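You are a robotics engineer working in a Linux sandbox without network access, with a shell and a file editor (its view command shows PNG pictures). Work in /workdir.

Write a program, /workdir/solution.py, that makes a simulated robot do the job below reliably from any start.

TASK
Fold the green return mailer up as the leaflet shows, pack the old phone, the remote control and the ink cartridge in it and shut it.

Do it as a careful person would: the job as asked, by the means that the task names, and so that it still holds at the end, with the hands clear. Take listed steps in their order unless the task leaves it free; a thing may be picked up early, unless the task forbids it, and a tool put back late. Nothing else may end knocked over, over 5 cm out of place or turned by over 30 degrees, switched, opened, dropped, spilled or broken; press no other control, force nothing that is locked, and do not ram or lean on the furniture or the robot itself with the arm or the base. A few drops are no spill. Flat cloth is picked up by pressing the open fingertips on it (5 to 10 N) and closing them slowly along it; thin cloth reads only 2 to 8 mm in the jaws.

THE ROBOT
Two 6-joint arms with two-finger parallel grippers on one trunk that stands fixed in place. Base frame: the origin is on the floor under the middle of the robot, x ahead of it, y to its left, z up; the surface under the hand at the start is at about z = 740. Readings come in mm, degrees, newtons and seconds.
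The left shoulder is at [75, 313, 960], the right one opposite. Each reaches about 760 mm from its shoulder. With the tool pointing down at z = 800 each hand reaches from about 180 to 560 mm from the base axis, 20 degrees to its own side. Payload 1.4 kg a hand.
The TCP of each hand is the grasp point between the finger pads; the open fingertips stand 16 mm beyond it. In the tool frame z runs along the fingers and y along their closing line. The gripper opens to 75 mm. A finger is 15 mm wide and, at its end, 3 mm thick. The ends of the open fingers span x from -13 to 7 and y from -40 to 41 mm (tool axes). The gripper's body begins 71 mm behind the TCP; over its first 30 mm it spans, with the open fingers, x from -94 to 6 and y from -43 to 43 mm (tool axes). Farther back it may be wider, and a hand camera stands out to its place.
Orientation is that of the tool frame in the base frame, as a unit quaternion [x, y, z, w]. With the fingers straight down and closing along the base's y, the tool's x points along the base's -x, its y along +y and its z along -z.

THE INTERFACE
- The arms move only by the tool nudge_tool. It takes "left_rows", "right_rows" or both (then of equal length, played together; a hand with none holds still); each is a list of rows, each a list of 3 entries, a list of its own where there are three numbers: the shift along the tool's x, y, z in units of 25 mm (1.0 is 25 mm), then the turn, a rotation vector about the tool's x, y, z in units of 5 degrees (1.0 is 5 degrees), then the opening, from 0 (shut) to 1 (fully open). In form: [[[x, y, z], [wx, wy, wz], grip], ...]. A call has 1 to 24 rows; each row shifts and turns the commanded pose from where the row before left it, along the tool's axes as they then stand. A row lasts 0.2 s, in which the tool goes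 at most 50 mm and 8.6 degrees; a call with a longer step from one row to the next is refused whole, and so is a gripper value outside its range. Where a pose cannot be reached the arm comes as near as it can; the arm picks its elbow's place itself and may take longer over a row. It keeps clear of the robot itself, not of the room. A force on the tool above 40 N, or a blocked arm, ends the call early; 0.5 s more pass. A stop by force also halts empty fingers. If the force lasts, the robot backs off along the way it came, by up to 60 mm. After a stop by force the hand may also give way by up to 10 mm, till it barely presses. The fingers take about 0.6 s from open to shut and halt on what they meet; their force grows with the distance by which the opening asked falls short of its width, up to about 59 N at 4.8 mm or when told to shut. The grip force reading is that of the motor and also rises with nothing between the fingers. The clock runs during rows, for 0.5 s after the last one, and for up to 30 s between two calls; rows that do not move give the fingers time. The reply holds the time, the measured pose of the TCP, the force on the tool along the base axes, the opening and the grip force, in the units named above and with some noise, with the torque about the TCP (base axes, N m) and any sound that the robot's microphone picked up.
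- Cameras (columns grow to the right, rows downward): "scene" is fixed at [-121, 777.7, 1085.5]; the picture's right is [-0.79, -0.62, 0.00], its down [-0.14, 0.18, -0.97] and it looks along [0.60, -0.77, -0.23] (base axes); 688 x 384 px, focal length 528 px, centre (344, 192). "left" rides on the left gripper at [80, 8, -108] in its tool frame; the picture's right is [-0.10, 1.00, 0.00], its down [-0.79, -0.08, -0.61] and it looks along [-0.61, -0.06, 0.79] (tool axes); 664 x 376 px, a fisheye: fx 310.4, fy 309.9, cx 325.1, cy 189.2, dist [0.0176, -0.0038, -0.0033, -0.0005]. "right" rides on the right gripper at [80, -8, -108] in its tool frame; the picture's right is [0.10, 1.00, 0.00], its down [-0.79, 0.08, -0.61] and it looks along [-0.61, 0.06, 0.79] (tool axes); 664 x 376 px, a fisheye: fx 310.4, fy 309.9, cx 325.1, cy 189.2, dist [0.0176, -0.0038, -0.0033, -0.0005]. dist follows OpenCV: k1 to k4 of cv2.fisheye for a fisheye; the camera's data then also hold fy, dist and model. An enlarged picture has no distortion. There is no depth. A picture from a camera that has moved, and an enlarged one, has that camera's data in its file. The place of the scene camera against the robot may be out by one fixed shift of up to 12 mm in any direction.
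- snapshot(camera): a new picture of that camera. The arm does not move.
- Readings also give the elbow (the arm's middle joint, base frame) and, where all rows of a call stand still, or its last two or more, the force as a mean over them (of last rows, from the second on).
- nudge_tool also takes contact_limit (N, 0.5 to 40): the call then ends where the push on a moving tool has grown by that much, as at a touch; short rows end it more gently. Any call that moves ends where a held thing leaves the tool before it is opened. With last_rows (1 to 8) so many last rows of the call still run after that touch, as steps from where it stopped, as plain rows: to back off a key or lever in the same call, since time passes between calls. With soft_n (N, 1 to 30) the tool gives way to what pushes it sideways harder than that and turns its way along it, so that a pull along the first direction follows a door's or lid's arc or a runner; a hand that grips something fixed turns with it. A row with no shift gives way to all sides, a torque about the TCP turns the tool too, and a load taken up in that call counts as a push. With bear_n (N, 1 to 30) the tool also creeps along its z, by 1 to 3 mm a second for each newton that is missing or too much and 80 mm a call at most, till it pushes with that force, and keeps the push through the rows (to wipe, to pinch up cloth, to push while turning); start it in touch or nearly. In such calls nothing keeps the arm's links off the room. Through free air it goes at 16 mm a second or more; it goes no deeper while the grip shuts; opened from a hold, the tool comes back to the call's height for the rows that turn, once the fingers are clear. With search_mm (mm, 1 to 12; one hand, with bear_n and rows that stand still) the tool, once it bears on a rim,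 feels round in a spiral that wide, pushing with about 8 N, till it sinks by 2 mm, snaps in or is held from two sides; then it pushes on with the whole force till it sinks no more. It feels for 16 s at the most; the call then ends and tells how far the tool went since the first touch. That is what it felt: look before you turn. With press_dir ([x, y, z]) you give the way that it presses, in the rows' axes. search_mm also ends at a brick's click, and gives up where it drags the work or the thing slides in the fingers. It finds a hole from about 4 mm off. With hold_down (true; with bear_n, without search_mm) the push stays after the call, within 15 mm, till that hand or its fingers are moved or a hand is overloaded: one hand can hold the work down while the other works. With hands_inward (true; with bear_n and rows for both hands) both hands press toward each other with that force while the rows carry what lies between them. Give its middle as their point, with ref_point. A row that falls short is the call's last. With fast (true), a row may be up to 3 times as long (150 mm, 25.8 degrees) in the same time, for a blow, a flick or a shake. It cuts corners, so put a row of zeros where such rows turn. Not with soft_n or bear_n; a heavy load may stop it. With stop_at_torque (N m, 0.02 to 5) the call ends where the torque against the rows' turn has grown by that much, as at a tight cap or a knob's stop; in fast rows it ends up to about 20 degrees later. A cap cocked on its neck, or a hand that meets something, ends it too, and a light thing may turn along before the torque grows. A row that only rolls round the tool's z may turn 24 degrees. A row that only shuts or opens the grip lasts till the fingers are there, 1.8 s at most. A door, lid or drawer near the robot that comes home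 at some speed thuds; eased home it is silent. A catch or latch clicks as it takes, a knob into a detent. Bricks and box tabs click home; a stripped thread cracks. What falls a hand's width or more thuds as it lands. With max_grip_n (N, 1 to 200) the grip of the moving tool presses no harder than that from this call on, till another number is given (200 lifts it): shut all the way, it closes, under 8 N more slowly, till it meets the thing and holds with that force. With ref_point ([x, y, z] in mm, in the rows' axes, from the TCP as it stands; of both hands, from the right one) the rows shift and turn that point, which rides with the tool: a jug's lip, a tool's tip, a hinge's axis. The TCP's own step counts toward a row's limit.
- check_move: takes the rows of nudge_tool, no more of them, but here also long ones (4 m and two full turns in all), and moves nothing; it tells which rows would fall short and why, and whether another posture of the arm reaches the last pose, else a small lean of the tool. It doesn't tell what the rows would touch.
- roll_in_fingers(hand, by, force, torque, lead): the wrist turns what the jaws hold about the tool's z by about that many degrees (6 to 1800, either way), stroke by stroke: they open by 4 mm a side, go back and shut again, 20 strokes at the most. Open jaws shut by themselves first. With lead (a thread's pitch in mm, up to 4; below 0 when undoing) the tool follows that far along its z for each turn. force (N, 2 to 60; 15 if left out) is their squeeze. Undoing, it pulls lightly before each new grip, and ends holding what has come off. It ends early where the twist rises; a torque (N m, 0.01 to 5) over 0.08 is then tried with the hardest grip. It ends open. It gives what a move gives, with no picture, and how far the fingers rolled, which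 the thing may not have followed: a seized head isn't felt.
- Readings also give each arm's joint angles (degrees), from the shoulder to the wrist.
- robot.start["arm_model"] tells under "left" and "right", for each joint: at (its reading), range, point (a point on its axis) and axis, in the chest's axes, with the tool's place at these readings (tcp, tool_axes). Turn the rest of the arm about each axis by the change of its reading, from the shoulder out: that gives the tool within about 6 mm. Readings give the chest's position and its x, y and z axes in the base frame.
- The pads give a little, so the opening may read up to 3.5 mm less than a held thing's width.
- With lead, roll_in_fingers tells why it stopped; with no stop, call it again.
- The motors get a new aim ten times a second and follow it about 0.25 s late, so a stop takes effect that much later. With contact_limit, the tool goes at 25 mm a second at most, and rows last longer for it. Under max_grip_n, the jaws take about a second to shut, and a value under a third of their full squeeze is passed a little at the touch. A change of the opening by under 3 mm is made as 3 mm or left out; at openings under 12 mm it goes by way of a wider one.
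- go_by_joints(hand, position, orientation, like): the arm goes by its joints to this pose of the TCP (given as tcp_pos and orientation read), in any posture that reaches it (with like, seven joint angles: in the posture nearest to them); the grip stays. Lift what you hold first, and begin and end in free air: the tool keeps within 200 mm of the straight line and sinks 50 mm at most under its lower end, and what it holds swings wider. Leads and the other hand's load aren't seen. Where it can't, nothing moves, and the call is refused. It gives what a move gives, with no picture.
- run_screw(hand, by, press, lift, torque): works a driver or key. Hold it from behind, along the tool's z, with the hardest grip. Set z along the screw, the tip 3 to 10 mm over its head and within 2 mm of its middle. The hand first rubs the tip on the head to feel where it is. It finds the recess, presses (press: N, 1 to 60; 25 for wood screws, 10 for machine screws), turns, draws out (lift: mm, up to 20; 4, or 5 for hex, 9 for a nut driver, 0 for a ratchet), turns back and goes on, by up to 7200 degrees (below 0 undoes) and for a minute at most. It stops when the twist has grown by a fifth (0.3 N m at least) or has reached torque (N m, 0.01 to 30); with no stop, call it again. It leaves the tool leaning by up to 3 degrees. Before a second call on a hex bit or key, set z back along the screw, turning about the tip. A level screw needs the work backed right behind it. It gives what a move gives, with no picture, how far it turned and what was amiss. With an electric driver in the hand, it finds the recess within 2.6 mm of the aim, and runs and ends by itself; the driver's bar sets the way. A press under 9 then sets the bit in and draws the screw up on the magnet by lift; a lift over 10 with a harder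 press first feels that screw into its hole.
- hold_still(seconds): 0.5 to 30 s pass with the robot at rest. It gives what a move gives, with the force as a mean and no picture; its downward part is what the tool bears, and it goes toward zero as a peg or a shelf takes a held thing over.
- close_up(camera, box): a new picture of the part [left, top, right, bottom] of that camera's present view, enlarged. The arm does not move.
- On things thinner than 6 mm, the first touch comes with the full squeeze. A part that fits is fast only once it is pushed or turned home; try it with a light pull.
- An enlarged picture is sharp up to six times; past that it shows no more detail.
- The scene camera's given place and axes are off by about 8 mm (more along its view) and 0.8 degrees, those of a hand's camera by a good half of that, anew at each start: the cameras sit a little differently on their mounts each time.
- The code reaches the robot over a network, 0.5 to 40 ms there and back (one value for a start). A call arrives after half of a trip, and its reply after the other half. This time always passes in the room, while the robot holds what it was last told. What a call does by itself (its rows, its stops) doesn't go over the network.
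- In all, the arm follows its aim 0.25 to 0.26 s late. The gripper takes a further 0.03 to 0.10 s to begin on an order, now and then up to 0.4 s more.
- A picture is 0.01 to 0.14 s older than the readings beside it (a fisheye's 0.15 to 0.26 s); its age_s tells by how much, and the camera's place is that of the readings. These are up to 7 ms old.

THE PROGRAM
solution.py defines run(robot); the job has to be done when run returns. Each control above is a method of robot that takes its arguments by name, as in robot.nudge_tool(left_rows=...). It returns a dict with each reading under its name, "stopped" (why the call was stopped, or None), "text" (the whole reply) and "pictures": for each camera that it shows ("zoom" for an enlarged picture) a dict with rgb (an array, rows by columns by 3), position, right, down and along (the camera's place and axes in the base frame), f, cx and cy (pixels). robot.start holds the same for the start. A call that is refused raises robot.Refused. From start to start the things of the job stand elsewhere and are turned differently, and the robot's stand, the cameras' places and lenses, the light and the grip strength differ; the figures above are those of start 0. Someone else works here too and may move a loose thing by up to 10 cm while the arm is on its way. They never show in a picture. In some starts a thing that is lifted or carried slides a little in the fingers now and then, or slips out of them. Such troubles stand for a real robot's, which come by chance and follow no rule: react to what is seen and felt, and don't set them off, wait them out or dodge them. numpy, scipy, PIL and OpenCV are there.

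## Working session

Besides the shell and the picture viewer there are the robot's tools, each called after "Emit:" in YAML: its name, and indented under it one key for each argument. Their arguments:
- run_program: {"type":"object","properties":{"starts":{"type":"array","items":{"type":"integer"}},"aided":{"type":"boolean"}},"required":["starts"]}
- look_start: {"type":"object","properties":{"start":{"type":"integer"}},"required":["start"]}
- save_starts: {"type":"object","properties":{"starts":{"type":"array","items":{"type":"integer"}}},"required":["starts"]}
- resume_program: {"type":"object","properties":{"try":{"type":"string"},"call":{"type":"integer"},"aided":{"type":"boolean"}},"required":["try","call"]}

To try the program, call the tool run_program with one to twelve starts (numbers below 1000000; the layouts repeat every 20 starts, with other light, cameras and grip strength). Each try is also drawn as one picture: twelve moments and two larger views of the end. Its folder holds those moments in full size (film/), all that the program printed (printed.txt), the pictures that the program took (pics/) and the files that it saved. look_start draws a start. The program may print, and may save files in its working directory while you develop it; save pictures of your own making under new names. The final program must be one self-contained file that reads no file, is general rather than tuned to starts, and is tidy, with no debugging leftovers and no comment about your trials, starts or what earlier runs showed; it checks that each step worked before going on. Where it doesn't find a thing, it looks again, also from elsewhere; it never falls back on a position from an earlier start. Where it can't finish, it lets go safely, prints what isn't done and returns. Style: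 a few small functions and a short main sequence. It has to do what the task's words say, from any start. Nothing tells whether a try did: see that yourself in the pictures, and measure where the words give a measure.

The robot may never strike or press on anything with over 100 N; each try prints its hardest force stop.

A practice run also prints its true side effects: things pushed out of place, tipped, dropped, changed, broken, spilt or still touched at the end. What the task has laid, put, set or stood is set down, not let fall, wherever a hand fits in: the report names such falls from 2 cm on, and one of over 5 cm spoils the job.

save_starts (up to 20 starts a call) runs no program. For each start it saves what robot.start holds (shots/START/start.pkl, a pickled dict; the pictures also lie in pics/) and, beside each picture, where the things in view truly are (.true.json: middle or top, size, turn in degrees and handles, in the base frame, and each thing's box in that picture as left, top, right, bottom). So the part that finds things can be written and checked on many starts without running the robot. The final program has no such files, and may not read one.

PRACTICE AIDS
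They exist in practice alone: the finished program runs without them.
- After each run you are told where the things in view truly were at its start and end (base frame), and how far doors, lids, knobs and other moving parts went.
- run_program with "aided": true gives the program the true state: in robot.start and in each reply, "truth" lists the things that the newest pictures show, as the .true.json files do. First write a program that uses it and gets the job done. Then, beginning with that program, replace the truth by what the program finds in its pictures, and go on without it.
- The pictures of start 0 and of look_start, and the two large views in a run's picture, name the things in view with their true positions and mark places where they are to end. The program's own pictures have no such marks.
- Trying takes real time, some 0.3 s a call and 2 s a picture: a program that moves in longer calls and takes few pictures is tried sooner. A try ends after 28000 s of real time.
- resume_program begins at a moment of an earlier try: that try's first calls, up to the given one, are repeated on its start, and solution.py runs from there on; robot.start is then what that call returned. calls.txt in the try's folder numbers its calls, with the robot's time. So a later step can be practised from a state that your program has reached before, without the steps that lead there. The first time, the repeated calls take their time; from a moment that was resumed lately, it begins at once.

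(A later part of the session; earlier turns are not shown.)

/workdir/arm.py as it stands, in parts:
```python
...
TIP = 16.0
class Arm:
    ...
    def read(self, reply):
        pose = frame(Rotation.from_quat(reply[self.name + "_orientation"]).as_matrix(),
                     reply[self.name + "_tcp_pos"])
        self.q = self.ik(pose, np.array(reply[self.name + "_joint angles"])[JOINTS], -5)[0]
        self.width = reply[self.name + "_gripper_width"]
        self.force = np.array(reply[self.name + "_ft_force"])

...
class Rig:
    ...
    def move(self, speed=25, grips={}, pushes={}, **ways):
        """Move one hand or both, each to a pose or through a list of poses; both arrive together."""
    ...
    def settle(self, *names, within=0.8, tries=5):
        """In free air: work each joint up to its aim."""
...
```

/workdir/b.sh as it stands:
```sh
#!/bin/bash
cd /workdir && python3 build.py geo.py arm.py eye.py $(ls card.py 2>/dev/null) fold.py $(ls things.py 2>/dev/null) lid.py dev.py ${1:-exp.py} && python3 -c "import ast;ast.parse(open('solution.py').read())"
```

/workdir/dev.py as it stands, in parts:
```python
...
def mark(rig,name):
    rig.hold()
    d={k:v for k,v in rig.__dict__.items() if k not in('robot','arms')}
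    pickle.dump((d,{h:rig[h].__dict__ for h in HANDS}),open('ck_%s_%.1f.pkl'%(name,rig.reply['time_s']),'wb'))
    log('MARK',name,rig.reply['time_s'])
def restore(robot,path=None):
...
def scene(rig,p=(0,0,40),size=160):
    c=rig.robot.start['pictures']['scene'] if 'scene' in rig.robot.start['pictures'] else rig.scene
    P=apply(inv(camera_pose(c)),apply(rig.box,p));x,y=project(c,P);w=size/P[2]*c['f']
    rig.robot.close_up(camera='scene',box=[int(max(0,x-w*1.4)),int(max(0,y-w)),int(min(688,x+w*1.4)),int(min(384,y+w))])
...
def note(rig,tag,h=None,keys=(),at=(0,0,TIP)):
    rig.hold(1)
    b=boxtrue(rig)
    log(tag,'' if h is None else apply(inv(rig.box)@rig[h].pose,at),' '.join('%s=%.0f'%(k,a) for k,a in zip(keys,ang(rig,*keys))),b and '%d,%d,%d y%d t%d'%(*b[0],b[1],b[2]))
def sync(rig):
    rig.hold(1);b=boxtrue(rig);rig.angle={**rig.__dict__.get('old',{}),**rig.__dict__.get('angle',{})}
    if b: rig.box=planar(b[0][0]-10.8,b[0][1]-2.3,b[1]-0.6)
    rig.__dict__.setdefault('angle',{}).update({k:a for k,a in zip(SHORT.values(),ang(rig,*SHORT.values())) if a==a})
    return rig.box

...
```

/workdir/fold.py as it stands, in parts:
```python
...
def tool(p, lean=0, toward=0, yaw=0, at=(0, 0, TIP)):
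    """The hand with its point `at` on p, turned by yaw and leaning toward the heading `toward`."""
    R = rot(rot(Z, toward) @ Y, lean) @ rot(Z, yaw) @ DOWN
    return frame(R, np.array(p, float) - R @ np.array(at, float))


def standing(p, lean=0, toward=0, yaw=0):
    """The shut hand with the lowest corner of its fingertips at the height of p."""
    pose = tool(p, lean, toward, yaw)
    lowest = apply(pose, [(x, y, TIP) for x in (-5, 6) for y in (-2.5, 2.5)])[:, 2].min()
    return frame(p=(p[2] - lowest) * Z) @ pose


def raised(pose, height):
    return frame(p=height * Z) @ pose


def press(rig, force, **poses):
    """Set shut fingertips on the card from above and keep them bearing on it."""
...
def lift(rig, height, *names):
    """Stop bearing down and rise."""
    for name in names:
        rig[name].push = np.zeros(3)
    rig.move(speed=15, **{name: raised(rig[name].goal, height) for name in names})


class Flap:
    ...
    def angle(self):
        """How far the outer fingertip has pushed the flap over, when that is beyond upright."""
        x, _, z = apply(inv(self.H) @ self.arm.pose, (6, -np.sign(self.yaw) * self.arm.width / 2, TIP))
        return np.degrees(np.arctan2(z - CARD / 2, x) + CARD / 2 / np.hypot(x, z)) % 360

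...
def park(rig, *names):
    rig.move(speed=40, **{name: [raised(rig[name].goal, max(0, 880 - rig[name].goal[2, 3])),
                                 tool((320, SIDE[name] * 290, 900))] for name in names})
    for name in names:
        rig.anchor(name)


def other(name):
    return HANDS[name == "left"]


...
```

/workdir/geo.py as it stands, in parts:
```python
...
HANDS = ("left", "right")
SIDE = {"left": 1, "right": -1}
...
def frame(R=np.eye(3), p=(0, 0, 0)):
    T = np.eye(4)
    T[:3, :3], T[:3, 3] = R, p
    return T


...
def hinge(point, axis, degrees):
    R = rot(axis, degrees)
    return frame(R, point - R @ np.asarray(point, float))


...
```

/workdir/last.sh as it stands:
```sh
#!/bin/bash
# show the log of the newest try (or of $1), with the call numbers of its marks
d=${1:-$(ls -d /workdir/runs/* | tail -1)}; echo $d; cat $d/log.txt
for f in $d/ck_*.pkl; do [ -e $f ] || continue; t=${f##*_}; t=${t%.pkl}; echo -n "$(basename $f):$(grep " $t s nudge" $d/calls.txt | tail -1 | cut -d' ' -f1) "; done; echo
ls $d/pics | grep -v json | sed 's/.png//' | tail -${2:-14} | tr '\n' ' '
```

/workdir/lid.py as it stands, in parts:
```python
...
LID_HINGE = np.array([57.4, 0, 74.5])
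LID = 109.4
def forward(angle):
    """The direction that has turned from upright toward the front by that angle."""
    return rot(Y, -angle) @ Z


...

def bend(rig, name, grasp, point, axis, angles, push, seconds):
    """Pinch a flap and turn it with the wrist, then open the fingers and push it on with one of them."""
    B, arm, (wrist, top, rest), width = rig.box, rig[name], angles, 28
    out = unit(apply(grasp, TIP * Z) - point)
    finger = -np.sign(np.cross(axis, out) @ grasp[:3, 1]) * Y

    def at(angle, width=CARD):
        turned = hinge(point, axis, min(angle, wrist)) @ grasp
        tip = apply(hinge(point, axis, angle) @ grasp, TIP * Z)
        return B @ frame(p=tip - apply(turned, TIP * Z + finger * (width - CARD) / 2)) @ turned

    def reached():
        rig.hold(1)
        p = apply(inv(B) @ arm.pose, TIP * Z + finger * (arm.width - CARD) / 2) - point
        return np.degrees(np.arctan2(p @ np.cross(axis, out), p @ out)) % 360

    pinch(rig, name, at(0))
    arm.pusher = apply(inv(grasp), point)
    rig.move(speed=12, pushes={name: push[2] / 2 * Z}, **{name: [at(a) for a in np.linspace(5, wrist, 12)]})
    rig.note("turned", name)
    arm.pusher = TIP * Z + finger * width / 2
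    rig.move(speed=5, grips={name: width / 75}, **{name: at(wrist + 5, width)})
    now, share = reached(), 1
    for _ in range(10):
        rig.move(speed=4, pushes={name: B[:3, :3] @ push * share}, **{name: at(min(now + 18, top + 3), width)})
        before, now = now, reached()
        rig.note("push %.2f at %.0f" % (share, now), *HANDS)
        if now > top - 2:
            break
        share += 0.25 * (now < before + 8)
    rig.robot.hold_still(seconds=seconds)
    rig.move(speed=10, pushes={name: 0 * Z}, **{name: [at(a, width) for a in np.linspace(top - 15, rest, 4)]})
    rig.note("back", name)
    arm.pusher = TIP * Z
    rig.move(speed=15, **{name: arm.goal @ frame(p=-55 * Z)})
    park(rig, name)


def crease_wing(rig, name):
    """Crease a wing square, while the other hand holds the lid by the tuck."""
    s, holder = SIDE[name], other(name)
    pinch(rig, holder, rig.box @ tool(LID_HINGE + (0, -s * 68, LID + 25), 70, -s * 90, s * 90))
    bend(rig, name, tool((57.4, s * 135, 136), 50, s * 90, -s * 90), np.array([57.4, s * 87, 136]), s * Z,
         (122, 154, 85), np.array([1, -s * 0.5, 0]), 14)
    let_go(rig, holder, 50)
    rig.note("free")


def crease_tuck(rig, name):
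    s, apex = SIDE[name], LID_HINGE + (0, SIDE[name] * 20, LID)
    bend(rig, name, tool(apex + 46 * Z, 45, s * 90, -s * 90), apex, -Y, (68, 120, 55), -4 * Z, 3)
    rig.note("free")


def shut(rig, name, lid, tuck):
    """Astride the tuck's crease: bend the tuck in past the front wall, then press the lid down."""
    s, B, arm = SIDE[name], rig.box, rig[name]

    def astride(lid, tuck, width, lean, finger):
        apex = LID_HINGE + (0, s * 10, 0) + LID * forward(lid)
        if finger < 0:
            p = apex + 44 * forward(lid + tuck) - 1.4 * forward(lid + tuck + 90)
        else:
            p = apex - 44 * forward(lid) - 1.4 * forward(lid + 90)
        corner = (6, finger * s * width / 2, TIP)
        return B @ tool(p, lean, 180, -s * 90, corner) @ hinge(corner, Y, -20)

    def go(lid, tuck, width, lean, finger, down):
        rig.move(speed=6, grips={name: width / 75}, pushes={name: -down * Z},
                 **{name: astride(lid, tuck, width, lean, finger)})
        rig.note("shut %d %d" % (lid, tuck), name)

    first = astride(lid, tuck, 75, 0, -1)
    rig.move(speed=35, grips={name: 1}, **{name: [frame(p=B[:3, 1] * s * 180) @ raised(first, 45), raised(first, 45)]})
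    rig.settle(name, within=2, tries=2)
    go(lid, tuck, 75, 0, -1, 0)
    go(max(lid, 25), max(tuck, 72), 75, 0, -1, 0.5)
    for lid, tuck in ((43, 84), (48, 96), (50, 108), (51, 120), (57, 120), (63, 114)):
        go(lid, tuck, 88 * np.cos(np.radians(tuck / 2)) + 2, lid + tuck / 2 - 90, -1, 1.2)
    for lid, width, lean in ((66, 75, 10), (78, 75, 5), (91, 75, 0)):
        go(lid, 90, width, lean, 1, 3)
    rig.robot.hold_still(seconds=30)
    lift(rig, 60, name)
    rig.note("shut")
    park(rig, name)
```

Emit:
resume_program:
  try: "058_start5"
  call: 614
  aided: true

```text
start 5: the program ran to its end; ended at 1075 s after 154 calls; force stops 0; side effects: old phone was dropped, not set down; old phone was let fall 7 cm into its place; picture: runs/065_start5/film.png
truly, at the start (base frame, mm): green return mailer middle [303.0, 58.0, 741.0], turned -92.0 degrees; old phone middle [527.0, -242.0, 748.0], turned -64.0 degrees; green return mailer inside top [307.0, 57.0, 743.0], turned -92.0 degrees; remote control middle [517.0, 308.0, 748.0], turned -3.0 degrees; ink cartridge middle [599.0, 212.0, 748.0], turned -90.0 degrees; green return mailer right wall top middle [297.0, -117.0, 741.0], turned to 0.0 degrees (shut 90.0, open 0.0); green return mailer right outer wall middle [298.0, -77.0, 741.0], turned to -0.0 degrees (shut 90.0, open 0.0); green return mailer right inner wall middle [295.0, -156.0, 741.0], turned to 0.0 degrees (shut 90.0, open 0.0); green return mailer right back ear middle [390.0, -66.0, 741.0], turned to 0.0 degrees (shut 90.0, open 0.0); green return mailer right front ear middle [207.0, -59.0, 741.0], turned to -0.0 degrees (shut 90.0, open 0.0); green return mailer right lid wing middle [483.0, -63.0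, 741.0], turned to 0.0 degrees (shut 90.0, open 0.0); green return mailer back wall middle [397.0, 54.0, 741.0], turned to -0.0 degrees (shut 90.0, open 0.0); green return mailer front wall middle [211.0, 61.0, 741.0], turned to -0.0 degrees (shut 90.0, open 0.0); green return mailer lid middle [488.0, 51.0, 741.0], turned to -0.0 degrees (shut 90.0, open 0.0); green return mailer left inner wall middle [311.0, 271.0, 741.0], turned to 0.0 degrees (shut 90.0, open 0.0); green return mailer left back ear middle [399.0, 174.0, 741.0], turned to 0.0 degrees (shut 90.0, open 0.0)
truly, at the end (base frame, mm): green return mailer middle [389.0, 20.0, 741.0], turned -96.0 degrees; old phone middle [363.0, -153.0, 748.0], turned -28.0 degrees; green return mailer inside top [393.0, 19.0, 743.0], turned -96.0 degrees; remote control middle [411.0, 6.0, 751.0], turned -3.0 degrees; ink cartridge middle [402.0, 7.0, 767.0], turned 175.0 degrees; green return mailer left lid wing middle [425.0, 108.0, 868.0], turned to 80.9 degrees (shut 90.0, open 0.0); green return mailer left wall top middle [399.0, 114.0, 815.0], turned to 78.7 degrees (shut 90.0, open 0.0); green return mailer right lid wing middle [406.0, -74.0, 868.0], turned to 79.9 degrees (shut 90.0, open 0.0); green return mailer left outer wall middle [399.0, 118.0, 778.0], turned to 89.7 degrees (shut 90.0, open 0.0); green return mailer left inner wall middle [398.0, 111.0, 780.0], turned to 100.6 degrees (shut 90.0, open 0.0); green return mailer right wall top middle [379.0, -75.0, 815.0], turned to 78.2 degrees (shut 90.0, open 0.0); green return mailer left back ear middle [429.0, 111.0, 776.0], turned to 89.5 degrees (shut 90.0, open 0.0); green return mailer right outer wall middle [379.0, -78.0, 778.0],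 turned to 89.7 degrees (shut 90.0, open 0.0); green return mailer right inner wall middle [380.0, -71.0, 780.0], turned to 101.1 degrees (shut 90.0, open 0.0); green return mailer right back ear middle [410.0, -78.0, 776.0], turned to 89.5 degrees (shut 90.0, open 0.0); green return mailer tuck flap middle [410.0, 18.0, 937.0], turned to 64.6 degrees (shut 90.0, open 0.0)
truly, parts that move: green return mailer right wall top turns from 90 (shut) to 0 (open) degrees: 0 at the start, 0 to 78.7 on the way, 78.2 at the end; green return mailer right outer wall turns from 90 (shut) to 0 (open) degrees: -0 at the start, -0 to 89.7 on the way, 89.7 at the end; green return mailer right inner wall turns from 90 (shut) to 0 (open) degrees: 0 at the start, 0 to 101.1 on the way, 101.1 at the end; green return mailer right back ear turns from 90 (shut) to 0 (open) degrees: 0 at the start, 0 to 89.5 on the way, 89.5 at the end; green return mailer right front ear turns from 90 (shut) to 0 (open) degrees: -0 at the start, -0 to -0 on the way, -0 at the end; green return mailer right lid wing turns from 90 (shut) to 0 (open) degrees: 0 at the start, -1.5 to 137.2 on the way, 79.9 at the end; green return mailer back wall turns from 90 (shut) to 0 (open) degrees: -0 at the start, -0 to 91 on the way, 91 at the end; green return mailer front wall turns from 90 (shut) to 0 (open) degrees: -0 at the start, -0 to 89.7 on the way, 89.7 at the end
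```

```bash
cd /workdir && ./last.sh
```

```text
/workdir/runs/065_start5
restored /workdir/runs/058_start5/ck_packed_863.9.pkl 5.900000000000091
pinched R[ 55 -68 205] off[-2  0 -4] w2 F=89 [363,23,741 y-3 t0]
pinched L[ 56 136 135] off[-2  1 -1] w2
turned L[ 18  61 137] off[ 1 -1  1] w2 lw=122 [367,23,742 y-3 t0]
push 1.00 at 131 L[ 28  45 134] off[-3  4 -2] w28 R[ 58 -68 205] off[ 1  0 -3] w2 lw=128 [367,23,742 y-4 t0]
push 1.00 at 141 L[ 36  42 134] off[-3  7 -2] w28 R[ 60 -69 206] off[ 3 -1 -3] w2 lw=136 [367,23,742 y-4 t1]
push 1.00 at 146 L[ 40  41 134] off[-5  9 -2] w28 R[ 63 -70 206] off[ 5 -2 -3] w2 Tuck=2 [368,22,744 y-5 t2]
push 1.25 at 146 L[ 40  41 134] off[-5  9 -2] w28 R[ 63 -70 206] off[ 6 -2 -3] w2
push 1.50 at 147 L[ 41  41 134] off[-4  8 -2] w28 R[ 64 -70 205] off[ 6 -2 -4] w2
push 1.75 at 147 L[ 41  41 134] off[-4  8 -2] w28 R[ 64 -71 205] off[ 6 -2 -4] w2
push 2.00 at 148 L[ 42  40 134] off[-3  8 -2] w28 R[ 64 -71 206] off[ 7 -3 -3] w2 [368,22,744 y-6 t3]
push 2.25 at 149 L[ 42  40 134] off[-3  8 -2] w28 R[ 65 -71 205] off[ 7 -3 -3] w2
push 2.50 at 149 L[ 42  40 134] off[-3  7 -2] w28 R[ 65 -71 205] off[ 7 -3 -3] w2
push 2.75 at 149 L[ 42  40 134] off[-3  7 -2] w28 R[ 65 -71 205] off[ 7 -3 -3] w2 [369,21,744 y-6 t3]
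back L[  5  83 137] off[-3  4  1] w28 lw=84 [370,22,743 y-5 t1]
free lw=81 [370,22,741 y-5 t0]
pinched L[ 58  69 205] off[ 1  1 -4] w2 Tuck=1 [370,22,742 y-5 t0]
pinched R[  58 -136  134] off[ 0 -1 -2] w2 [370,22,742 y-5 t1]
turned R[ 17 -61 136] off[-0  1 -0] w2 rw=121 [374,22,742 y-5 t0]
push 1.00 at 132 L[ 59  68 206] off[ 2  0 -3] w2 R[ 30 -45 135] off[-1 -3 -1] w28 rw=129 [375,22,742 y-5 t0]
push 1.00 at 145 L[ 61  70 206] off[ 4  2 -3] w2 R[ 38 -39 136] off[-2 -5 -0] w28 rw=137 [378,23,742 y-4 t0]
push 1.00 at 150 L[ 65  72 206] off[ 7  4 -3] w2 R[ 42 -38 136] off[-3 -6  0] w28 [382,24,742 y-4 t0]
push 1.25 at 151 L[ 65  72 206] off[ 7  4 -3] w2 R[ 43 -38 136] off[-3 -5  0] w28 rw=135 [382,25,742 y-3 t0]
push 1.50 at 152 L[ 65  73 206] off[ 7  4 -3] w2 R[ 43 -37 137] off[-2 -5  1] w28 [383,25,742 y-3 t0]
push 1.75 at 152 L[ 65  73 206] off[ 8  5 -3] w2 R[ 43 -37 137] off[-2 -5  1] w28
push 2.00 at 152 L[ 65  73 206] off[ 8  5 -2] w2 R[ 44 -37 137] off[-2 -5  0] w28
back R[  8 -81 135] off[-1 -2 -1] w28 rw=84 [381,25,742 y-4 t0]
free rw=80 [379,24,741 y-5 t0]
MARK wings 1024.5
pinched L[ 59  19 229] off[ 1 -1 -1] w2 [380,24,742 y-5 t0]
turned L[ 13  17 200] off[-2 -2 -1] w2 B=90 Lid=6 Tuck=62 [389,20,742 y-6 t1]
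push 1.00 at 81 L[  7  18 179] off[ 0 -2  7] w28 R[ -18 -315  158] off[-1  0 -2] w28 Lid=10 [389,20,741 y-6 t0]
push 1.25 at 88 L[  8  19 173] off[ 0 -1  7] w28 R[ -18 -315  159] off[-1  0 -1] w28 Tuck=76
push 1.50 at 108 L[  5  20 156] off[-4 -0 -3] w29 R[ -18 -315  159] off[-1  0 -1] w28 Lid=12 Tuck=104
push 1.50 at 114 L[ 19  19 156] off[ 4 -1  8] w29 R[ -18 -315  159] off[-0  0 -1] w28 Lid=6 Tuck=114 [389,20,742 y-6 t0]
push 1.75 at 116 L[ 18  19 155] off[ 4 -1  7] w29 R[ -18 -315  159] off[-0  0 -1] w28
push 2.00 at 118 L[ 18  19 154] off[ 4 -1  6] w29 R[ -18 -315  159] off[-0  0 -1] w28
push 2.25 at 119 L[ 18  19 153] off[ 4 -1  5] w29 R[ -18 -315  159] off[-0  0 -1] w28
   ! ['stopped in row 7 (left hand): the held thing left the tool; ']
back L[ 12  21 199] off[-1  1 -1] w28 Lid=1 Tuck=65 lt=79 [389,20,741 y-6 t0]
free
MARK tuck 1074.1
ck_tuck_1074.1.pkl:766 ck_wings_1024.5.pkl:724 
797_zoom 840_zoom 
```

```bash
cd /workdir && python3 - <<'E'
s=open('lid.py').read()
s=s.replace("def bend(rig, name, grasp, point, axis, angles, push, seconds):","def bend(rig, name, grasp, point, axis, angles, width, push, seconds):")
s=s.replace("B, arm, (wrist, top, rest), width = rig.box, rig[name], angles, 28","B, arm, (wrist, top, rest) = rig.box, rig[name], angles")
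s=s.replace("136), 50, s * 90","136), 58, s * 90").replace("(122, 154, 85), np","(124, 159, 88), 17, np").replace("(68, 120, 55), -4 * Z","(68, 118, 55), 28, -5 * Z")
s=s.replace('rig.note("push %.2f at %.0f" % (share, now), *HANDS)','rig.note("push %.2f at %.0f" % (share, now), name)')
s=s.replace("max(tuck, 72), 75, 0, -1, 0.5)","max(tuck, 76), 75, 0, -1, 2)").replace("- 90, -1, 1.2)","- 90, -1, 2.5)").replace("go(lid, 90, width, lean, 1, 3)","go(lid, 90, width, lean, 1, 7)")
open('lid.py','w').write(s)
E
cat > exp.py <<'E'
def trial(robot):
    rig=restore(robot);sync(rig)
    crease_wing(rig,'left');sync(rig)
    crease_wing(rig,'right');sync(rig)
    crease_tuck(rig,'left');mark(rig,'tuck');sync(rig);scene(rig,(0,0,100))
    shut(rig,'right',rig.angle.get('Lid',0),rig.angle['Tuck']);mark(rig,'shut');scene(rig,(0,0,50))
E
./b.sh
```

```text
(no output)
```

Emit:
resume_program:
  try: "058_start5"
  call: 614
  aided: true

```text
start 5: the program ran to its end; ended at 1033 s after 107 calls; force stops 0; side effects: return box flap is still touched; old phone was dropped, not set down; old phone was let fall 7 cm into its place; picture: runs/066_start5/film.png
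truly, at the start (base frame, mm): green return mailer middle [303.0, 58.0, 741.0], turned -92.0 degrees; old phone middle [527.0, -242.0, 748.0], turned -64.0 degrees; green return mailer inside top [307.0, 57.0, 743.0], turned -92.0 degrees; remote control middle [517.0, 308.0, 748.0], turned -3.0 degrees; ink cartridge middle [599.0, 212.0, 748.0], turned -90.0 degrees; green return mailer right wall top middle [297.0, -117.0, 741.0], turned to 0.0 degrees (shut 90.0, open 0.0); green return mailer right outer wall middle [298.0, -77.0, 741.0], turned to -0.0 degrees (shut 90.0, open 0.0); green return mailer right inner wall middle [295.0, -156.0, 741.0], turned to 0.0 degrees (shut 90.0, open 0.0); green return mailer right back ear middle [390.0, -66.0, 741.0], turned to 0.0 degrees (shut 90.0, open 0.0); green return mailer right front ear middle [207.0, -59.0, 741.0], turned to -0.0 degrees (shut 90.0, open 0.0); green return mailer right lid wing middle [483.0, -63.0, 741.0], turned to 0.0 degrees (shut 90.0, open 0.0); green return mailer back wall middle [397.0, 54.0, 741.0], turned to -0.0 degrees (shut 90.0, open 0.0); green return mailer front wall middle [211.0, 61.0, 741.0], turned to -0.0 degrees (shut 90.0, open 0.0); green return mailer lid middle [488.0, 51.0, 741.0], turned to -0.0 degrees (shut 90.0, open 0.0); green return mailer left inner wall middle [311.0, 271.0, 741.0], turned to 0.0 degrees (shut 90.0, open 0.0); green return mailer left back ear middle [399.0, 174.0, 741.0], turned to 0.0 degrees (shut 90.0, open 0.0)
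truly, at the end (base frame, mm): green return mailer middle [370.0, 23.0, 742.0], turned -95.0 degrees; old phone middle [363.0, -153.0, 748.0], turned -28.0 degrees; green return mailer inside top [374.0, 22.0, 743.0], turned -95.0 degrees; remote control middle [394.0, 9.0, 751.0], turned -2.0 degrees; ink cartridge middle [387.0, 10.0, 767.0], turned 176.0 degrees; green return mailer tuck flap middle [389.0, 21.0, 925.0], turned to 85.2 degrees (shut 90.0, open 0.0); green return mailer lid middle [424.0, 18.0, 869.0], turned to 2.0 degrees (shut 90.0, open 0.0); green return mailer left lid wing middle [404.0, 104.0, 868.0], turned to 96.2 degrees (shut 90.0, open 0.0); green return mailer left wall top middle [378.0, 117.0, 815.0], turned to 78.9 degrees (shut 90.0, open 0.0); green return mailer right lid wing middle [390.0, -64.0, 868.0], turned to 95.2 degrees (shut 90.0, open 0.0); green return mailer back wall middle [426.0, 18.0, 778.0], turned to 90.3 degrees (shut 90.0, open 0.0); green return mailer left inner wall middle [378.0, 114.0, 780.0], turned to 100.4 degrees (shut 90.0, open 0.0); green return mailer left outer wall middle [378.0, 121.0, 778.0], turned to 89.7 degrees (shut 90.0, open 0.0); green return mailer front wall middle [314.0, 27.0, 778.0], turned to 89.6 degrees (shut 90.0, open 0.0); green return mailer right wall top middle [362.0, -72.0, 815.0], turned to 78.3 degrees (shut 90.0, open 0.0); green return mailer right inner wall middle [362.0, -68.0, 780.0], turned to 101.0 degrees (shut 90.0, open 0.0)
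truly, parts that move: green return mailer right wall top turns from 90 (shut) to 0 (open) degrees: 0 at the start, 0 to 78.7 on the way, 78.3 at the end; green return mailer right outer wall turns from 90 (shut) to 0 (open) degrees: -0 at the start, -0 to 89.7 on the way, 89.7 at the end; green return mailer right inner wall turns from 90 (shut) to 0 (open) degrees: 0 at the start, 0 to 101 on the way, 101 at the end; green return mailer right back ear turns from 90 (shut) to 0 (open) degrees: 0 at the start, 0 to 89.5 on the way, 89.5 at the end; green return mailer right front ear turns from 90 (shut) to 0 (open) degrees: -0 at the start, -0 to -0 on the way, -0 at the end; green return mailer right lid wing turns from 90 (shut) to 0 (open) degrees: 0 at the start, -1.5 to 162.6 on the way, 95.2 at the end; green return mailer back wall turns from 90 (shut) to 0 (open) degrees: -0 at the start, -0 to 90.6 on the way, 90.3 at the end; green return mailer front wall turns from 90 (shut) to 0 (open) degrees: -0 at the start, -0 to 89.6 on the way, 89.6 at the end
```

```bash
cd /workdir && ./last.sh
```

```text
/workdir/runs/066_start5
restored /workdir/runs/058_start5/ck_packed_863.9.pkl 5.900000000000091
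pinched R[ 56 -68 207] off[-1  0 -2] w2 [363,23,742 y-3 t0]
pinched L[ 57 136 134] off[-0  1 -2] w2 [364,23,742 y-3 t0]
turned L[ 19  59 135] off[ 1 -1 -1] w2 F=89 lw=124 [367,23,741 y-3 t0]
push 1.00 at 133 L[ 29  50 135] off[-1  5 -1] w17 lw=132 [367,24,742 y-3 t0]
push 1.00 at 147 L[ 37  44 135] off[-1  4 -1] w17 lw=145 [367,24,742 y-4 t0]
push 1.00 at 161 L[ 47  38 135] off[ 0  2 -1] w17 lw=159
back L[ 10  82 137] off[1 0 1] w17 lw=96 [367,24,741 y-4 t0]
free
pinched L[ 56  69 207] off[-1  0 -2] w2 [367,24,742 y-4 t0]
pinched R[  57 -135  134] off[-1  0 -2] w2
turned R[ 19 -60 135] off[ 2 -0 -1] w2 rw=124 [371,23,742 y-4 t0]
push 1.00 at 133 R[ 28 -51 135] off[-1 -5 -1] w17 rw=131
push 1.00 at 149 R[ 38 -42 136] off[ 0 -3 -0] w17 rw=147
push 1.00 at 164 R[ 48 -36 136] off[ 2 -1  0] w17 rw=161
back R[ 10 -82 136] off[ 0 -1 -0] w17 rw=95
free [371,23,741 y-4 t0]
pinched L[ 57  18 228] off[-1 -2 -2] w2
turned L[ 14  20 199] off[-1  0 -2] w2 B=90 Lid=6 Tuck=66 [370,23,746 y-5 t4]
push 1.00 at 84 L[  9  19 176] off[ 2 -0  9] w28 Lid=9 Tuck=62 [370,23,741 y-5 t0]
push 1.25 at 86 L[  9  20 174] off[ 1  0 11] w29 Tuck=64
push 1.50 at 90 L[  8  20 172] off[ 0 -0 10] w29 Tuck=66 [370,23,742 y-5 t0]
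push 1.75 at 101 L[  7  19 163] off[-2 -1  4] w29 Tuck=95 [370,23,741 y-5 t0]
push 1.75 at 104 L[ 18  19 163] off[ 5 -1 12] w29 Lid=7 Tuck=101 [370,23,743 y-5 t2]
push 2.00 at 106 L[ 19  18 162] off[ 5 -2 12] w29 [370,23,744 y-5 t2]
   ! ['stopped in row 1 (left hand): the arm was blocked; the comma']
FAILED ['a move was cut short: stopped in row 1 (left hand): the arm was blocked; the commanded pose is now the measured one'] [('crease_tuck', 'bend(rig, name, tool(apex + 46 * Z, 45, s * 90, -s'), ('bend', 'before, now = now, reached()')]
ls: cannot access '/workdir/runs/066_start5/pics': No such file or directory
```

```bash
cd /workdir
python3 - <<'E'
s=open('lid.py').read()
s=s.replace("pushes={name: push[2] / 2 * Z}","pushes={name: B[:3, :3] @ push * (0.3 if push[2] else 0)}")
s=s.replace("(124, 159, 88)","(124, 153, 88)").replace("min(now + 18, top + 3)","min(now + 18, top + 2)")
a=s.index('def crease_tuck');b=s.index('def shut')
new='''def crease_tuck(rig, name):
    s, apex = SIDE[name], LID_HINGE + (0, SIDE[name] * 20, LID)
    press(rig, 10, **{other(name): rig.box @ standing((-25, -s * 93, 77), 35, -s * 90, 0)})
    rig.note("pin", other(name))
    bend(rig, name, tool(apex + 52 * Z, 45, s * 90, -s * 90), apex, -Y, (68, 118, 55), 28, np.array([2, 0, -5]), 5)
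    lift(rig, 40, other(name))
    park(rig, other(name))
    rig.note("free")


'''
open('lid.py','w').write(s[:a]+new+s[b:])
E
cat > exp.py <<'E'
def trial(robot):
    rig=restore(robot);sync(rig)
    crease_wing(rig,'left');sync(rig)
    crease_wing(rig,'right');mark(rig,'wings');sync(rig)
    crease_tuck(rig,'left');mark(rig,'tuck');sync(rig);scene(rig,(0,0,100))
    shut(rig,'right',rig.angle.get('Lid',0),rig.angle['Tuck']);mark(rig,'shut');scene(rig,(0,0,50))
E
./b.sh
```

```text
(no output)
```

Emit:
resume_program:
  try: "058_start5"
  call: 614
  aided: true

```text
start 5: the program ran to its end; ended at 1051 s after 126 calls; force stops 0; side effects: return box flap is still touched; return box right roll is still touched; old phone was dropped, not set down; old phone was let fall 7 cm into its place; picture: runs/067_start5/film.png
truly, at the start (base frame, mm): green return mailer middle [303.0, 58.0, 741.0], turned -92.0 degrees; old phone middle [527.0, -242.0, 748.0], turned -64.0 degrees; green return mailer inside top [307.0, 57.0, 743.0], turned -92.0 degrees; remote control middle [517.0, 308.0, 748.0], turned -3.0 degrees; ink cartridge middle [599.0, 212.0, 748.0], turned -90.0 degrees; green return mailer right wall top middle [297.0, -117.0, 741.0], turned to 0.0 degrees (shut 90.0, open 0.0); green return mailer right outer wall middle [298.0, -77.0, 741.0], turned to -0.0 degrees (shut 90.0, open 0.0); green return mailer right inner wall middle [295.0, -156.0, 741.0], turned to 0.0 degrees (shut 90.0, open 0.0); green return mailer right back ear middle [390.0, -66.0, 741.0], turned to 0.0 degrees (shut 90.0, open 0.0); green return mailer right front ear middle [207.0, -59.0, 741.0], turned to -0.0 degrees (shut 90.0,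 open 0.0); green return mailer right lid wing middle [483.0, -63.0, 741.0], turned to 0.0 degrees (shut 90.0, open 0.0); green return mailer back wall middle [397.0, 54.0, 741.0], turned to -0.0 degrees (shut 90.0, open 0.0); green return mailer front wall middle [211.0, 61.0, 741.0], turned to -0.0 degrees (shut 90.0, open 0.0); green return mailer lid middle [488.0, 51.0, 741.0], turned to -0.0 degrees (shut 90.0, open 0.0); green return mailer left inner wall middle [311.0, 271.0, 741.0], turned to 0.0 degrees (shut 90.0, open 0.0); green return mailer left back ear middle [399.0, 174.0, 741.0], turned to 0.0 degrees (shut 90.0, open 0.0)
truly, at the end (base frame, mm): green return mailer middle [371.0, 25.0, 741.0], turned -94.0 degrees; old phone middle [363.0, -153.0, 748.0], turned -28.0 degrees; green return mailer inside top [375.0, 24.0, 743.0], turned -94.0 degrees; remote control middle [395.0, 12.0, 751.0], turned -1.0 degrees; ink cartridge middle [387.0, 12.0, 767.0], turned 177.0 degrees; green return mailer right wall top middle [364.0, -70.0, 815.0], turned to 78.4 degrees (shut 90.0, open 0.0); green return mailer tuck flap middle [397.0, 23.0, 912.0], turned to 110.7 degrees (shut 90.0, open 0.0); green return mailer right front ear middle [333.0, -68.0, 777.0], turned to 89.8 degrees (shut 90.0, open 0.0); green return mailer right inner wall middle [364.0, -66.0, 780.0], turned to 100.9 degrees (shut 90.0, open 0.0); green return mailer right outer wall middle [364.0, -73.0, 778.0], turned to 90.2 degrees (shut 90.0, open 0.0); green return mailer lid middle [428.0, 21.0, 869.0], turned to 0.7 degrees (shut 90.0, open 0.0); green return mailer left lid wing middle [407.0, 109.0, 869.0], turned to 91.6 degrees (shut 90.0, open 0.0); green return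 mailer right lid wing middle [394.0, -65.0, 869.0], turned to 89.0 degrees (shut 90.0, open 0.0); green return mailer right back ear middle [396.0, -72.0, 777.0], turned to 89.8 degrees (shut 90.0, open 0.0); green return mailer left wall top middle [378.0, 120.0, 815.0], turned to 78.7 degrees (shut 90.0, open 0.0); green return mailer front wall middle [314.0, 29.0, 778.0], turned to 89.7 degrees (shut 90.0, open 0.0)
truly, parts that move: green return mailer right wall top turns from 90 (shut) to 0 (open) degrees: 0 at the start, 0 to 78.7 on the way, 78.4 at the end; green return mailer right outer wall turns from 90 (shut) to 0 (open) degrees: -0 at the start, -0 to 90.2 on the way, 90.2 at the end; green return mailer right inner wall turns from 90 (shut) to 0 (open) degrees: 0 at the start, 0 to 100.9 on the way, 100.9 at the end; green return mailer right back ear turns from 90 (shut) to 0 (open) degrees: 0 at the start, 0 to 89.8 on the way, 89.8 at the end; green return mailer right front ear turns from 90 (shut) to 0 (open) degrees: -0 at the start, -0 to 89.8 on the way, 89.8 at the end; green return mailer right lid wing turns from 90 (shut) to 0 (open) degrees: 0 at the start, -1.5 to 149 on the way, 89 at the end; green return mailer back wall turns from 90 (shut) to 0 (open) degrees: -0 at the start, -0 to 90.6 on the way, 89.5 at the end; green return mailer front wall turns from 90 (shut) to 0 (open) degrees: -0 at the start, -0 to 89.7 on the way, 89.7 at the end
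```

```bash
cd /workdir && ./last.sh | grep -v pinched
```

```text
/workdir/runs/067_start5
restored /workdir/runs/058_start5/ck_packed_863.9.pkl 5.900000000000091
turned L[ 18  60 136] off[ 1 -1 -0] w2 F=89 lw=124 [366,24,742 y-4 t0]
push 1.00 at 133 L[ 29  51 135] off[-1  6 -1] w17 lw=133
push 1.00 at 145 L[ 36  45 135] off[-2  5 -1] w17 lw=144
push 1.00 at 150 L[ 39  42 135] off[-2  5 -1] w17 lw=150
push 1.25 at 151 L[ 40  42 135] off[-1  4 -1] w17
push 1.50 at 153 L[ 41  41 135] off[ 0  3 -1] w17 lw=152
back L[  9  83 136] off[ 0  1 -0] w17 lw=92 [366,24,741 y-4 t0]
free
turned R[ 20 -60 137] off[3 0 1] w2 rw=124 [371,24,742 y-4 t0]
push 1.00 at 134 R[ 28 -49 136] off[-2 -4 -0] w17 rw=130
push 1.00 at 149 R[ 37 -41 136] off[-1 -2  0] w17 rw=145 [372,24,742 y-4 t0]
push 1.00 at 152 R[ 40 -40 136] off[-1 -2 -0] w17 rw=148
back R[ 10 -83 135] off[ 0 -1 -1] w17 rw=89 [372,25,742 y-4 t0]
free [371,25,741 y-4 t0]
MARK wings 1004.4
pin R[-30 -96  75] off[-5 -3 -3] w0
turned L[ 11  23 202] off[ 2  2 -1] w2 Tuck=70 [371,25,742 y-4 t0]
push 1.00 at 82 L[  4  20 179] off[3 0 7] w28 B=91 Lid=7 Tuck=66 [371,25,741 y-4 t0]
push 1.00 at 87 L[  7  21 174] off[ 5  1 10] w28 Tuck=78
push 1.25 at 106 L[  4  21 158] off[ 1  1 -1] w28 Lid=8 Tuck=107 lt=79
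push 1.25 at 110 L[ 15  21 158] off[ 7  1 11] w29 Lid=4 Tuck=115
push 1.50 at 112 L[ 16  21 157] off[ 8  1 10] w29
push 1.75 at 114 L[ 16  21 155] off[8 1 9] w29
push 2.00 at 115 L[ 17  21 155] off[9 1 8] w29 Tuck=117
   ! ['stopped in row 1 (left hand): the arm was blocked; the comma']
FAILED ['a move was cut short: stopped in row 1 (left hand): the arm was blocked; the commanded pose is now the measured one'] [('crease_tuck', 'bend(rig, name, tool(apex + 52 * Z, 45, s * 90, -s'), ('bend', 'rig.move(speed=4, pushes={name: B[:3, :3] @ push *')]
ck_wings_1004.4.pkl:697 ls: cannot access '/workdir/runs/067_start5/pics': No such file or directory
```

```bash
cd /workdir && python3 - <<'E'
s=open('lid.py').read()
s=s.replace("(68, 118, 55), 28","(68, 111, 55), 32").replace("(124, 153, 88)","(124, 156, 88)").replace("share += 0.25 * (now < before + 8)","share = min(1.75, share + 0.25 * (now < before + 8))")
open('lid.py','w').write(s)
E
cat > exp.py <<'E'
def trial(robot):
    rig=restore(robot);sync(rig)
    crease_tuck(rig,'left');mark(rig,'tuck');sync(rig);scene(rig,(0,0,100))
    shut(rig,'right',rig.angle.get('Lid',0),rig.angle['Tuck']);mark(rig,'shut');scene(rig,(0,0,50))
E
./b.sh
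```

```text
(no output)
```

Emit:
resume_program:
  try: "067_start5"
  call: 697
  aided: true

```text
start 5: the program ran to its end; ended at 1130 s after 74 calls; force stops 0; side effects: none; picture: runs/068_start5/film.png
truly, at the start (base frame, mm): green return mailer middle [303.0, 58.0, 741.0], turned -92.0 degrees; old phone middle [527.0, -242.0, 748.0], turned -64.0 degrees; green return mailer inside top [307.0, 57.0, 743.0], turned -92.0 degrees; remote control middle [517.0, 308.0, 748.0], turned -3.0 degrees; ink cartridge middle [599.0, 212.0, 748.0], turned -90.0 degrees; green return mailer right wall top middle [297.0, -117.0, 741.0], turned to 0.0 degrees (shut 90.0, open 0.0); green return mailer right outer wall middle [298.0, -77.0, 741.0], turned to -0.0 degrees (shut 90.0, open 0.0); green return mailer right inner wall middle [295.0, -156.0, 741.0], turned to 0.0 degrees (shut 90.0, open 0.0); green return mailer right back ear middle [390.0, -66.0, 741.0], turned to 0.0 degrees (shut 90.0, open 0.0); green return mailer right front ear middle [207.0, -59.0, 741.0], turned to -0.0 degrees (shut 90.0, open 0.0); green return mailer right lid wing middle [483.0, -63.0, 741.0], turned to 0.0 degrees (shut 90.0, open 0.0); green return mailer back wall middle [397.0, 54.0, 741.0], turned to -0.0 degrees (shut 90.0, open 0.0); green return mailer front wall middle [211.0, 61.0, 741.0], turned to -0.0 degrees (shut 90.0, open 0.0); green return mailer lid middle [488.0, 51.0, 741.0], turned to -0.0 degrees (shut 90.0, open 0.0); green return mailer left inner wall middle [311.0, 271.0, 741.0], turned to 0.0 degrees (shut 90.0, open 0.0); green return mailer left back ear middle [399.0, 174.0, 741.0], turned to 0.0 degrees (shut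 90.0, open 0.0)
truly, at the end (base frame, mm): green return mailer middle [341.0, -106.0, 781.0], turned -139.0 degrees; old phone middle [381.0, -176.0, 748.0], turned -49.0 degrees; green return mailer inside top [343.0, -109.0, 779.0], turned -139.0 degrees; remote control middle [353.0, -139.0, 762.0], turned -49.0 degrees; ink cartridge middle [358.0, -144.0, 777.0], turned 131.0 degrees; green return mailer right lid wing middle [341.0, -243.0, 853.0], turned to 84.2 degrees (shut 90.0, open 0.0); green return mailer right wall top middle [303.0, -208.0, 833.0], turned to 77.9 degrees (shut 90.0, open 0.0); green return mailer tuck flap middle [433.0, -212.0, 909.0], turned to 68.4 degrees (shut 90.0, open 0.0); green return mailer lid middle [423.0, -200.0, 837.0], turned to 6.9 degrees (shut 90.0, open 0.0); green return mailer right inner wall middle [290.0, -187.0, 808.0], turned to 101.4 degrees (shut 90.0, open 0.0); green return mailer right outer wall middle [283.0, -190.0, 807.0], turned to 89.7 degrees (shut 90.0, open 0.0); green return mailer right front ear middle [271.0, -171.0, 828.0], turned to 89.5 degrees (shut 90.0, open 0.0); green return mailer right back ear middle [300.0, -204.0, 784.0], turned to 89.5 degrees (shut 90.0, open 0.0); green return mailer front wall middle [331.0, -95.0, 846.0], turned to 89.7 degrees (shut 90.0, open 0.0); green return mailer back wall middle [384.0, -156.0, 767.0], turned to 90.3 degrees (shut 90.0, open 0.0); green return mailer left lid wing middle [473.0, -127.0, 853.0], turned to 91.2 degrees (shut 90.0, open 0.0)
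truly, parts that move: green return mailer right wall top turns from 90 (shut) to 0 (open) degrees: 0 at the start, 0 to 78.7 on the way, 77.9 at the end; green return mailer right outer wall turns from 90 (shut) to 0 (open) degrees: -0 at the start, -0 to 90.3 on the way, 89.7 at the end; green return mailer right inner wall turns from 90 (shut) to 0 (open) degrees: 0 at the start, 0 to 101.4 on the way, 101.4 at the end; green return mailer right back ear turns from 90 (shut) to 0 (open) degrees: 0 at the start, 0 to 90 on the way, 89.5 at the end; green return mailer right front ear turns from 90 (shut) to 0 (open) degrees: -0 at the start, -0 to 89.5 on the way, 89.5 at the end; green return mailer right lid wing turns from 90 (shut) to 0 (open) degrees: 0 at the start, -1.5 to 149 on the way, 84.2 at the end; green return mailer back wall turns from 90 (shut) to 0 (open) degrees: -0 at the start, -0 to 91.1 on the way, 90.3 at the end; green return mailer front wall turns from 90 (shut) to 0 (open) degrees: -0 at the start, -0 to 89.7 on the way, 89.7 at the end
```

```bash
cd /workdir && ./last.sh | grep -v pinched
```

```text
/workdir/runs/068_start5
restored /workdir/runs/067_start5/ck_wings_1004.4.pkl 0.30000000000001137
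pin R[-30 -95  75] off[-5 -2 -3] w0
turned L[ 11  23 202] off[ 2  3 -1] w2 Tuck=70
push 1.00 at 81 L[  3  20 177] off[3 0 6] w32 B=90 Lid=6 Tuck=67
push 1.00 at 95 L[  4  22 166] off[3 2 3] w32 Tuck=92
push 1.00 at 114 L[  8  21 150] off[3 1 0] w32 Tuck=122
back L[  4  20 200] off[-2 -0 -2] w32 Lid=-1 Tuck=72 lt=79
free
MARK tuck 1060.9
shut -1 72 R[ 54  -5 202] off[-2 -0  0] w75 Tuck=76
shut 25 76 R[  7  -8 162] off[ 2 -3 -6] w75 Lid=4 Tuck=72 [367,25,741 y-5 t0]
shut 43 84 R[  7  -3 141] off[24  1 13] w67 Lid=0 Tuck=91 [359,28,741 y-6 t0]
shut 48 96 R[ -3  -3 136] off[17  1 18] w65 Lid=7 Tuck=94 [355,29,741 y-6 t0]
shut 50 108 R[ -7  -3 132] off[11  1 18] w65 Lid=12
shut 51 120 R[ -4  -3 129] off[10  1 18] w65 Lid=14 Tuck=101
shut 57 120 R[ -8  -3 125] off[10  1 22] w65 Lid=19
shut 63 114 R[-10  -2 120] off[12  3 25] w65 Lid=23 Tuck=103 [356,31,742 y-6 t0]
shut 66 90 R[-22  -5  99] off[16 -1  1] w75 Tuck=77 [348,31,741 y-6 t0]
shut 78 90 R[-20  -5 100] off[22 -0 12] w75 Lid=20
shut 91 90 R[-15  -6 101] off[28 -1 24] w75 Tuck=80 [349,31,743 y-6 t1]
shut Lid=9 Tuck=72 ri=101 [322,31,741 y-5 t0]
MARK shut 1129.7
ck_shut_1129.7.pkl:770 ck_tuck_1060.9.pkl:738 
812_zoom 845_zoom 
```

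```bash
cd /workdir
python3 - <<'E'
s=open('lid.py').read()
a=s.index('def shut')
new='''def shut(rig, name, lid, tuck):
    """Astride the tuck's crease: bend the tuck in past the front wall, then press the lid down."""
    s, B, reach = SIDE[name], rig.box, 50

    def astride(lid, tuck, width, lean, finger):
        apex = LID_HINGE + (0, s * 10, 0) + LID * forward(lid)
        if finger < 0:
            p = apex + reach * forward(lid + tuck) - 1.4 * forward(lid + tuck + 90)
        else:
            p = apex - (reach - 8) * forward(lid) - 1.4 * forward(lid + 90)
        corner = (6, finger * s * width / 2, TIP)
        return B @ tool(p, lean, 180, -s * 90, corner) @ hinge(corner, Y, -20)

    def go(lid, tuck, width, lean, finger, down):
        rig[name].pusher = np.array([6, finger * s * width / 4, TIP])
        rig.move(speed=6, grips={name: width / 75}, pushes={name: -down * Z},
                 **{name: astride(lid, tuck, width, lean, finger)})
        rig.note("shut %d %d" % (lid, tuck), name)

    first = astride(lid, tuck, 75, -35, -1)
    rig.move(speed=35, grips={name: 1}, **{name: [frame(p=B[:3, 1] * s * 180) @ raised(first, 60), raised(first, 60)]})
    rig.move(speed=15, **{name: raised(first, 5)})
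    rig.settle(name, within=2, tries=2)
    go(lid, tuck + 3, 75, -35, -1, 2)
    for lid, tuck, down in ((lid + 6, 92, 5), (lid + 12, 104, 5), (25, 112, 5), (38, 118, 4.5), (50, 122, 4), (60, 122, 4)):
        go(lid, tuck, min(75, 2 * reach * np.cos(np.radians(tuck / 2)) + 2.4), lid + tuck / 2 - 90, -1, down)
    for lid, width, lean, down in ((63, 75, 8, 4), (78, 75, 5, 6), (91, 75, 0, 9)):
        go(lid, 90, width, lean, 1, down)
    rig.robot.hold_still(seconds=20)
    rig[name].pusher = TIP * Z
    lift(rig, 120, name)
    rig.note("shut")
    park(rig, name)
'''
open('lid.py','w').write(s[:a]+new)
E
cat > exp.py <<'E'
def trial(robot):
    rig=restore(robot);sync(rig)
    shut(rig,'right',rig.angle.get('Lid',0),rig.angle['Tuck']);mark(rig,'shut');scene(rig,(0,0,50))
E
./b.sh
```

```text
(no output)
```

Emit:
resume_program:
  try: "068_start5"
  call: 738
  aided: true

```text
start 5: the program ran to its end; ended at 1062 s after 1 calls; force stops 0; side effects: old phone was dropped, not set down; old phone was let fall 7 cm into its place; picture: runs/069_start5/film.png
truly, at the start (base frame, mm): green return mailer middle [303.0, 58.0, 741.0], turned -92.0 degrees; old phone middle [527.0, -242.0, 748.0], turned -64.0 degrees; green return mailer inside top [307.0, 57.0, 743.0], turned -92.0 degrees; remote control middle [517.0, 308.0, 748.0], turned -3.0 degrees; ink cartridge middle [599.0, 212.0, 748.0], turned -90.0 degrees; green return mailer right wall top middle [297.0, -117.0, 741.0], turned to 0.0 degrees (shut 90.0, open 0.0); green return mailer right outer wall middle [298.0, -77.0, 741.0], turned to -0.0 degrees (shut 90.0, open 0.0); green return mailer right inner wall middle [295.0, -156.0, 741.0], turned to 0.0 degrees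 (shut 90.0, open 0.0); green return mailer right back ear middle [390.0, -66.0, 741.0], turned to 0.0 degrees (shut 90.0, open 0.0); green return mailer right front ear middle [207.0, -59.0, 741.0], turned to -0.0 degrees (shut 90.0, open 0.0); green return mailer right lid wing middle [483.0, -63.0, 741.0], turned to 0.0 degrees (shut 90.0, open 0.0); green return mailer back wall middle [397.0, 54.0, 741.0], turned to -0.0 degrees (shut 90.0, open 0.0); green return mailer front wall middle [211.0, 61.0, 741.0], turned to -0.0 degrees (shut 90.0, open 0.0); green return mailer lid middle [488.0, 51.0, 741.0], turned to -0.0 degrees (shut 90.0, open 0.0); green return mailer left inner wall middle [311.0, 271.0, 741.0], turned to 0.0 degrees (shut 90.0, open 0.0); green return mailer left back ear middle [399.0, 174.0, 741.0], turned to 0.0 degrees (shut 90.0, open 0.0)
truly, at the end (base frame, mm): green return mailer middle [371.0, 25.0, 741.0], turned -94.0 degrees; old phone middle [363.0, -153.0, 748.0], turned -28.0 degrees; green return mailer inside top [375.0, 25.0, 743.0], turned -94.0 degrees; remote control middle [395.0, 12.0, 751.0], turned -2.0 degrees; ink cartridge middle [387.0, 12.0, 767.0], turned 177.0 degrees; green return mailer left lid wing middle [408.0, 109.0, 870.0], turned to 91.7 degrees (shut 90.0, open 0.0); green return mailer left wall top middle [378.0, 120.0, 815.0], turned to 78.7 degrees (shut 90.0, open 0.0); green return mailer left outer wall middle [378.0, 123.0, 778.0], turned to 89.7 degrees (shut 90.0, open 0.0); green return mailer left inner wall middle [378.0, 116.0, 780.0], turned to 100.6 degrees (shut 90.0, open 0.0); green return mailer right lid wing middle [395.0, -65.0, 870.0], turned to 89.0 degrees (shut 90.0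, open 0.0); green return mailer left back ear middle [409.0, 117.0, 777.0], turned to 89.5 degrees (shut 90.0, open 0.0); green return mailer right wall top middle [364.0, -70.0, 815.0], turned to 78.3 degrees (shut 90.0, open 0.0); green return mailer right outer wall middle [364.0, -73.0, 778.0], turned to 89.7 degrees (shut 90.0, open 0.0); green return mailer right inner wall middle [364.0, -66.0, 780.0], turned to 101.0 degrees (shut 90.0, open 0.0); green return mailer tuck flap middle [399.0, 23.0, 935.0], turned to 72.1 degrees (shut 90.0, open 0.0); green return mailer lid middle [429.0, 21.0, 869.0], turned to -1.3 degrees (shut 90.0, open 0.0)
truly, parts that move: green return mailer right wall top turns from 90 (shut) to 0 (open) degrees: 0 at the start, 0 to 78.4 on the way, 78.3 at the end; green return mailer right outer wall turns from 90 (shut) to 0 (open) degrees: -0 at the start, -0 to 90.3 on the way, 89.7 at the end; green return mailer right inner wall turns from 90 (shut) to 0 (open) degrees: 0 at the start, 0 to 101 on the way, 101 at the end; green return mailer right back ear turns from 90 (shut) to 0 (open) degrees: 0 at the start, 0 to 0 on the way, 0 at the end; green return mailer right front ear turns from 90 (shut) to 0 (open) degrees: -0 at the start, -0 to -0 on the way, -0 at the end; green return mailer right lid wing turns from 90 (shut) to 0 (open) degrees: 0 at the start, 0 to 89 on the way, 89 at the end; green return mailer back wall turns from 90 (shut) to 0 (open) degrees: -0 at the start, -0 to 90.3 on the way, 89.8 at the end; green return mailer front wall turns from 90 (shut) to 0 (open) degrees: -0 at the start, -0 to 89.7 on the way, 89.7 at the end
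```

```bash
cd /workdir && ./last.sh | grep -v pinched
```

```text
/workdir/runs/069_start5
restored /workdir/runs/068_start5/ck_tuck_1060.9.pkl 0.49999999999994316
FAILED ['the right hand cannot reach [ 374. -207.  970.]'] [('shut', 'rig.move(speed=35, grips={name: 1}, **{name: [fram'), ('move', 'self.play(paths, grips, pushes)')]
ls: cannot access '/workdir/runs/069_start5/pics': No such file or directory
```

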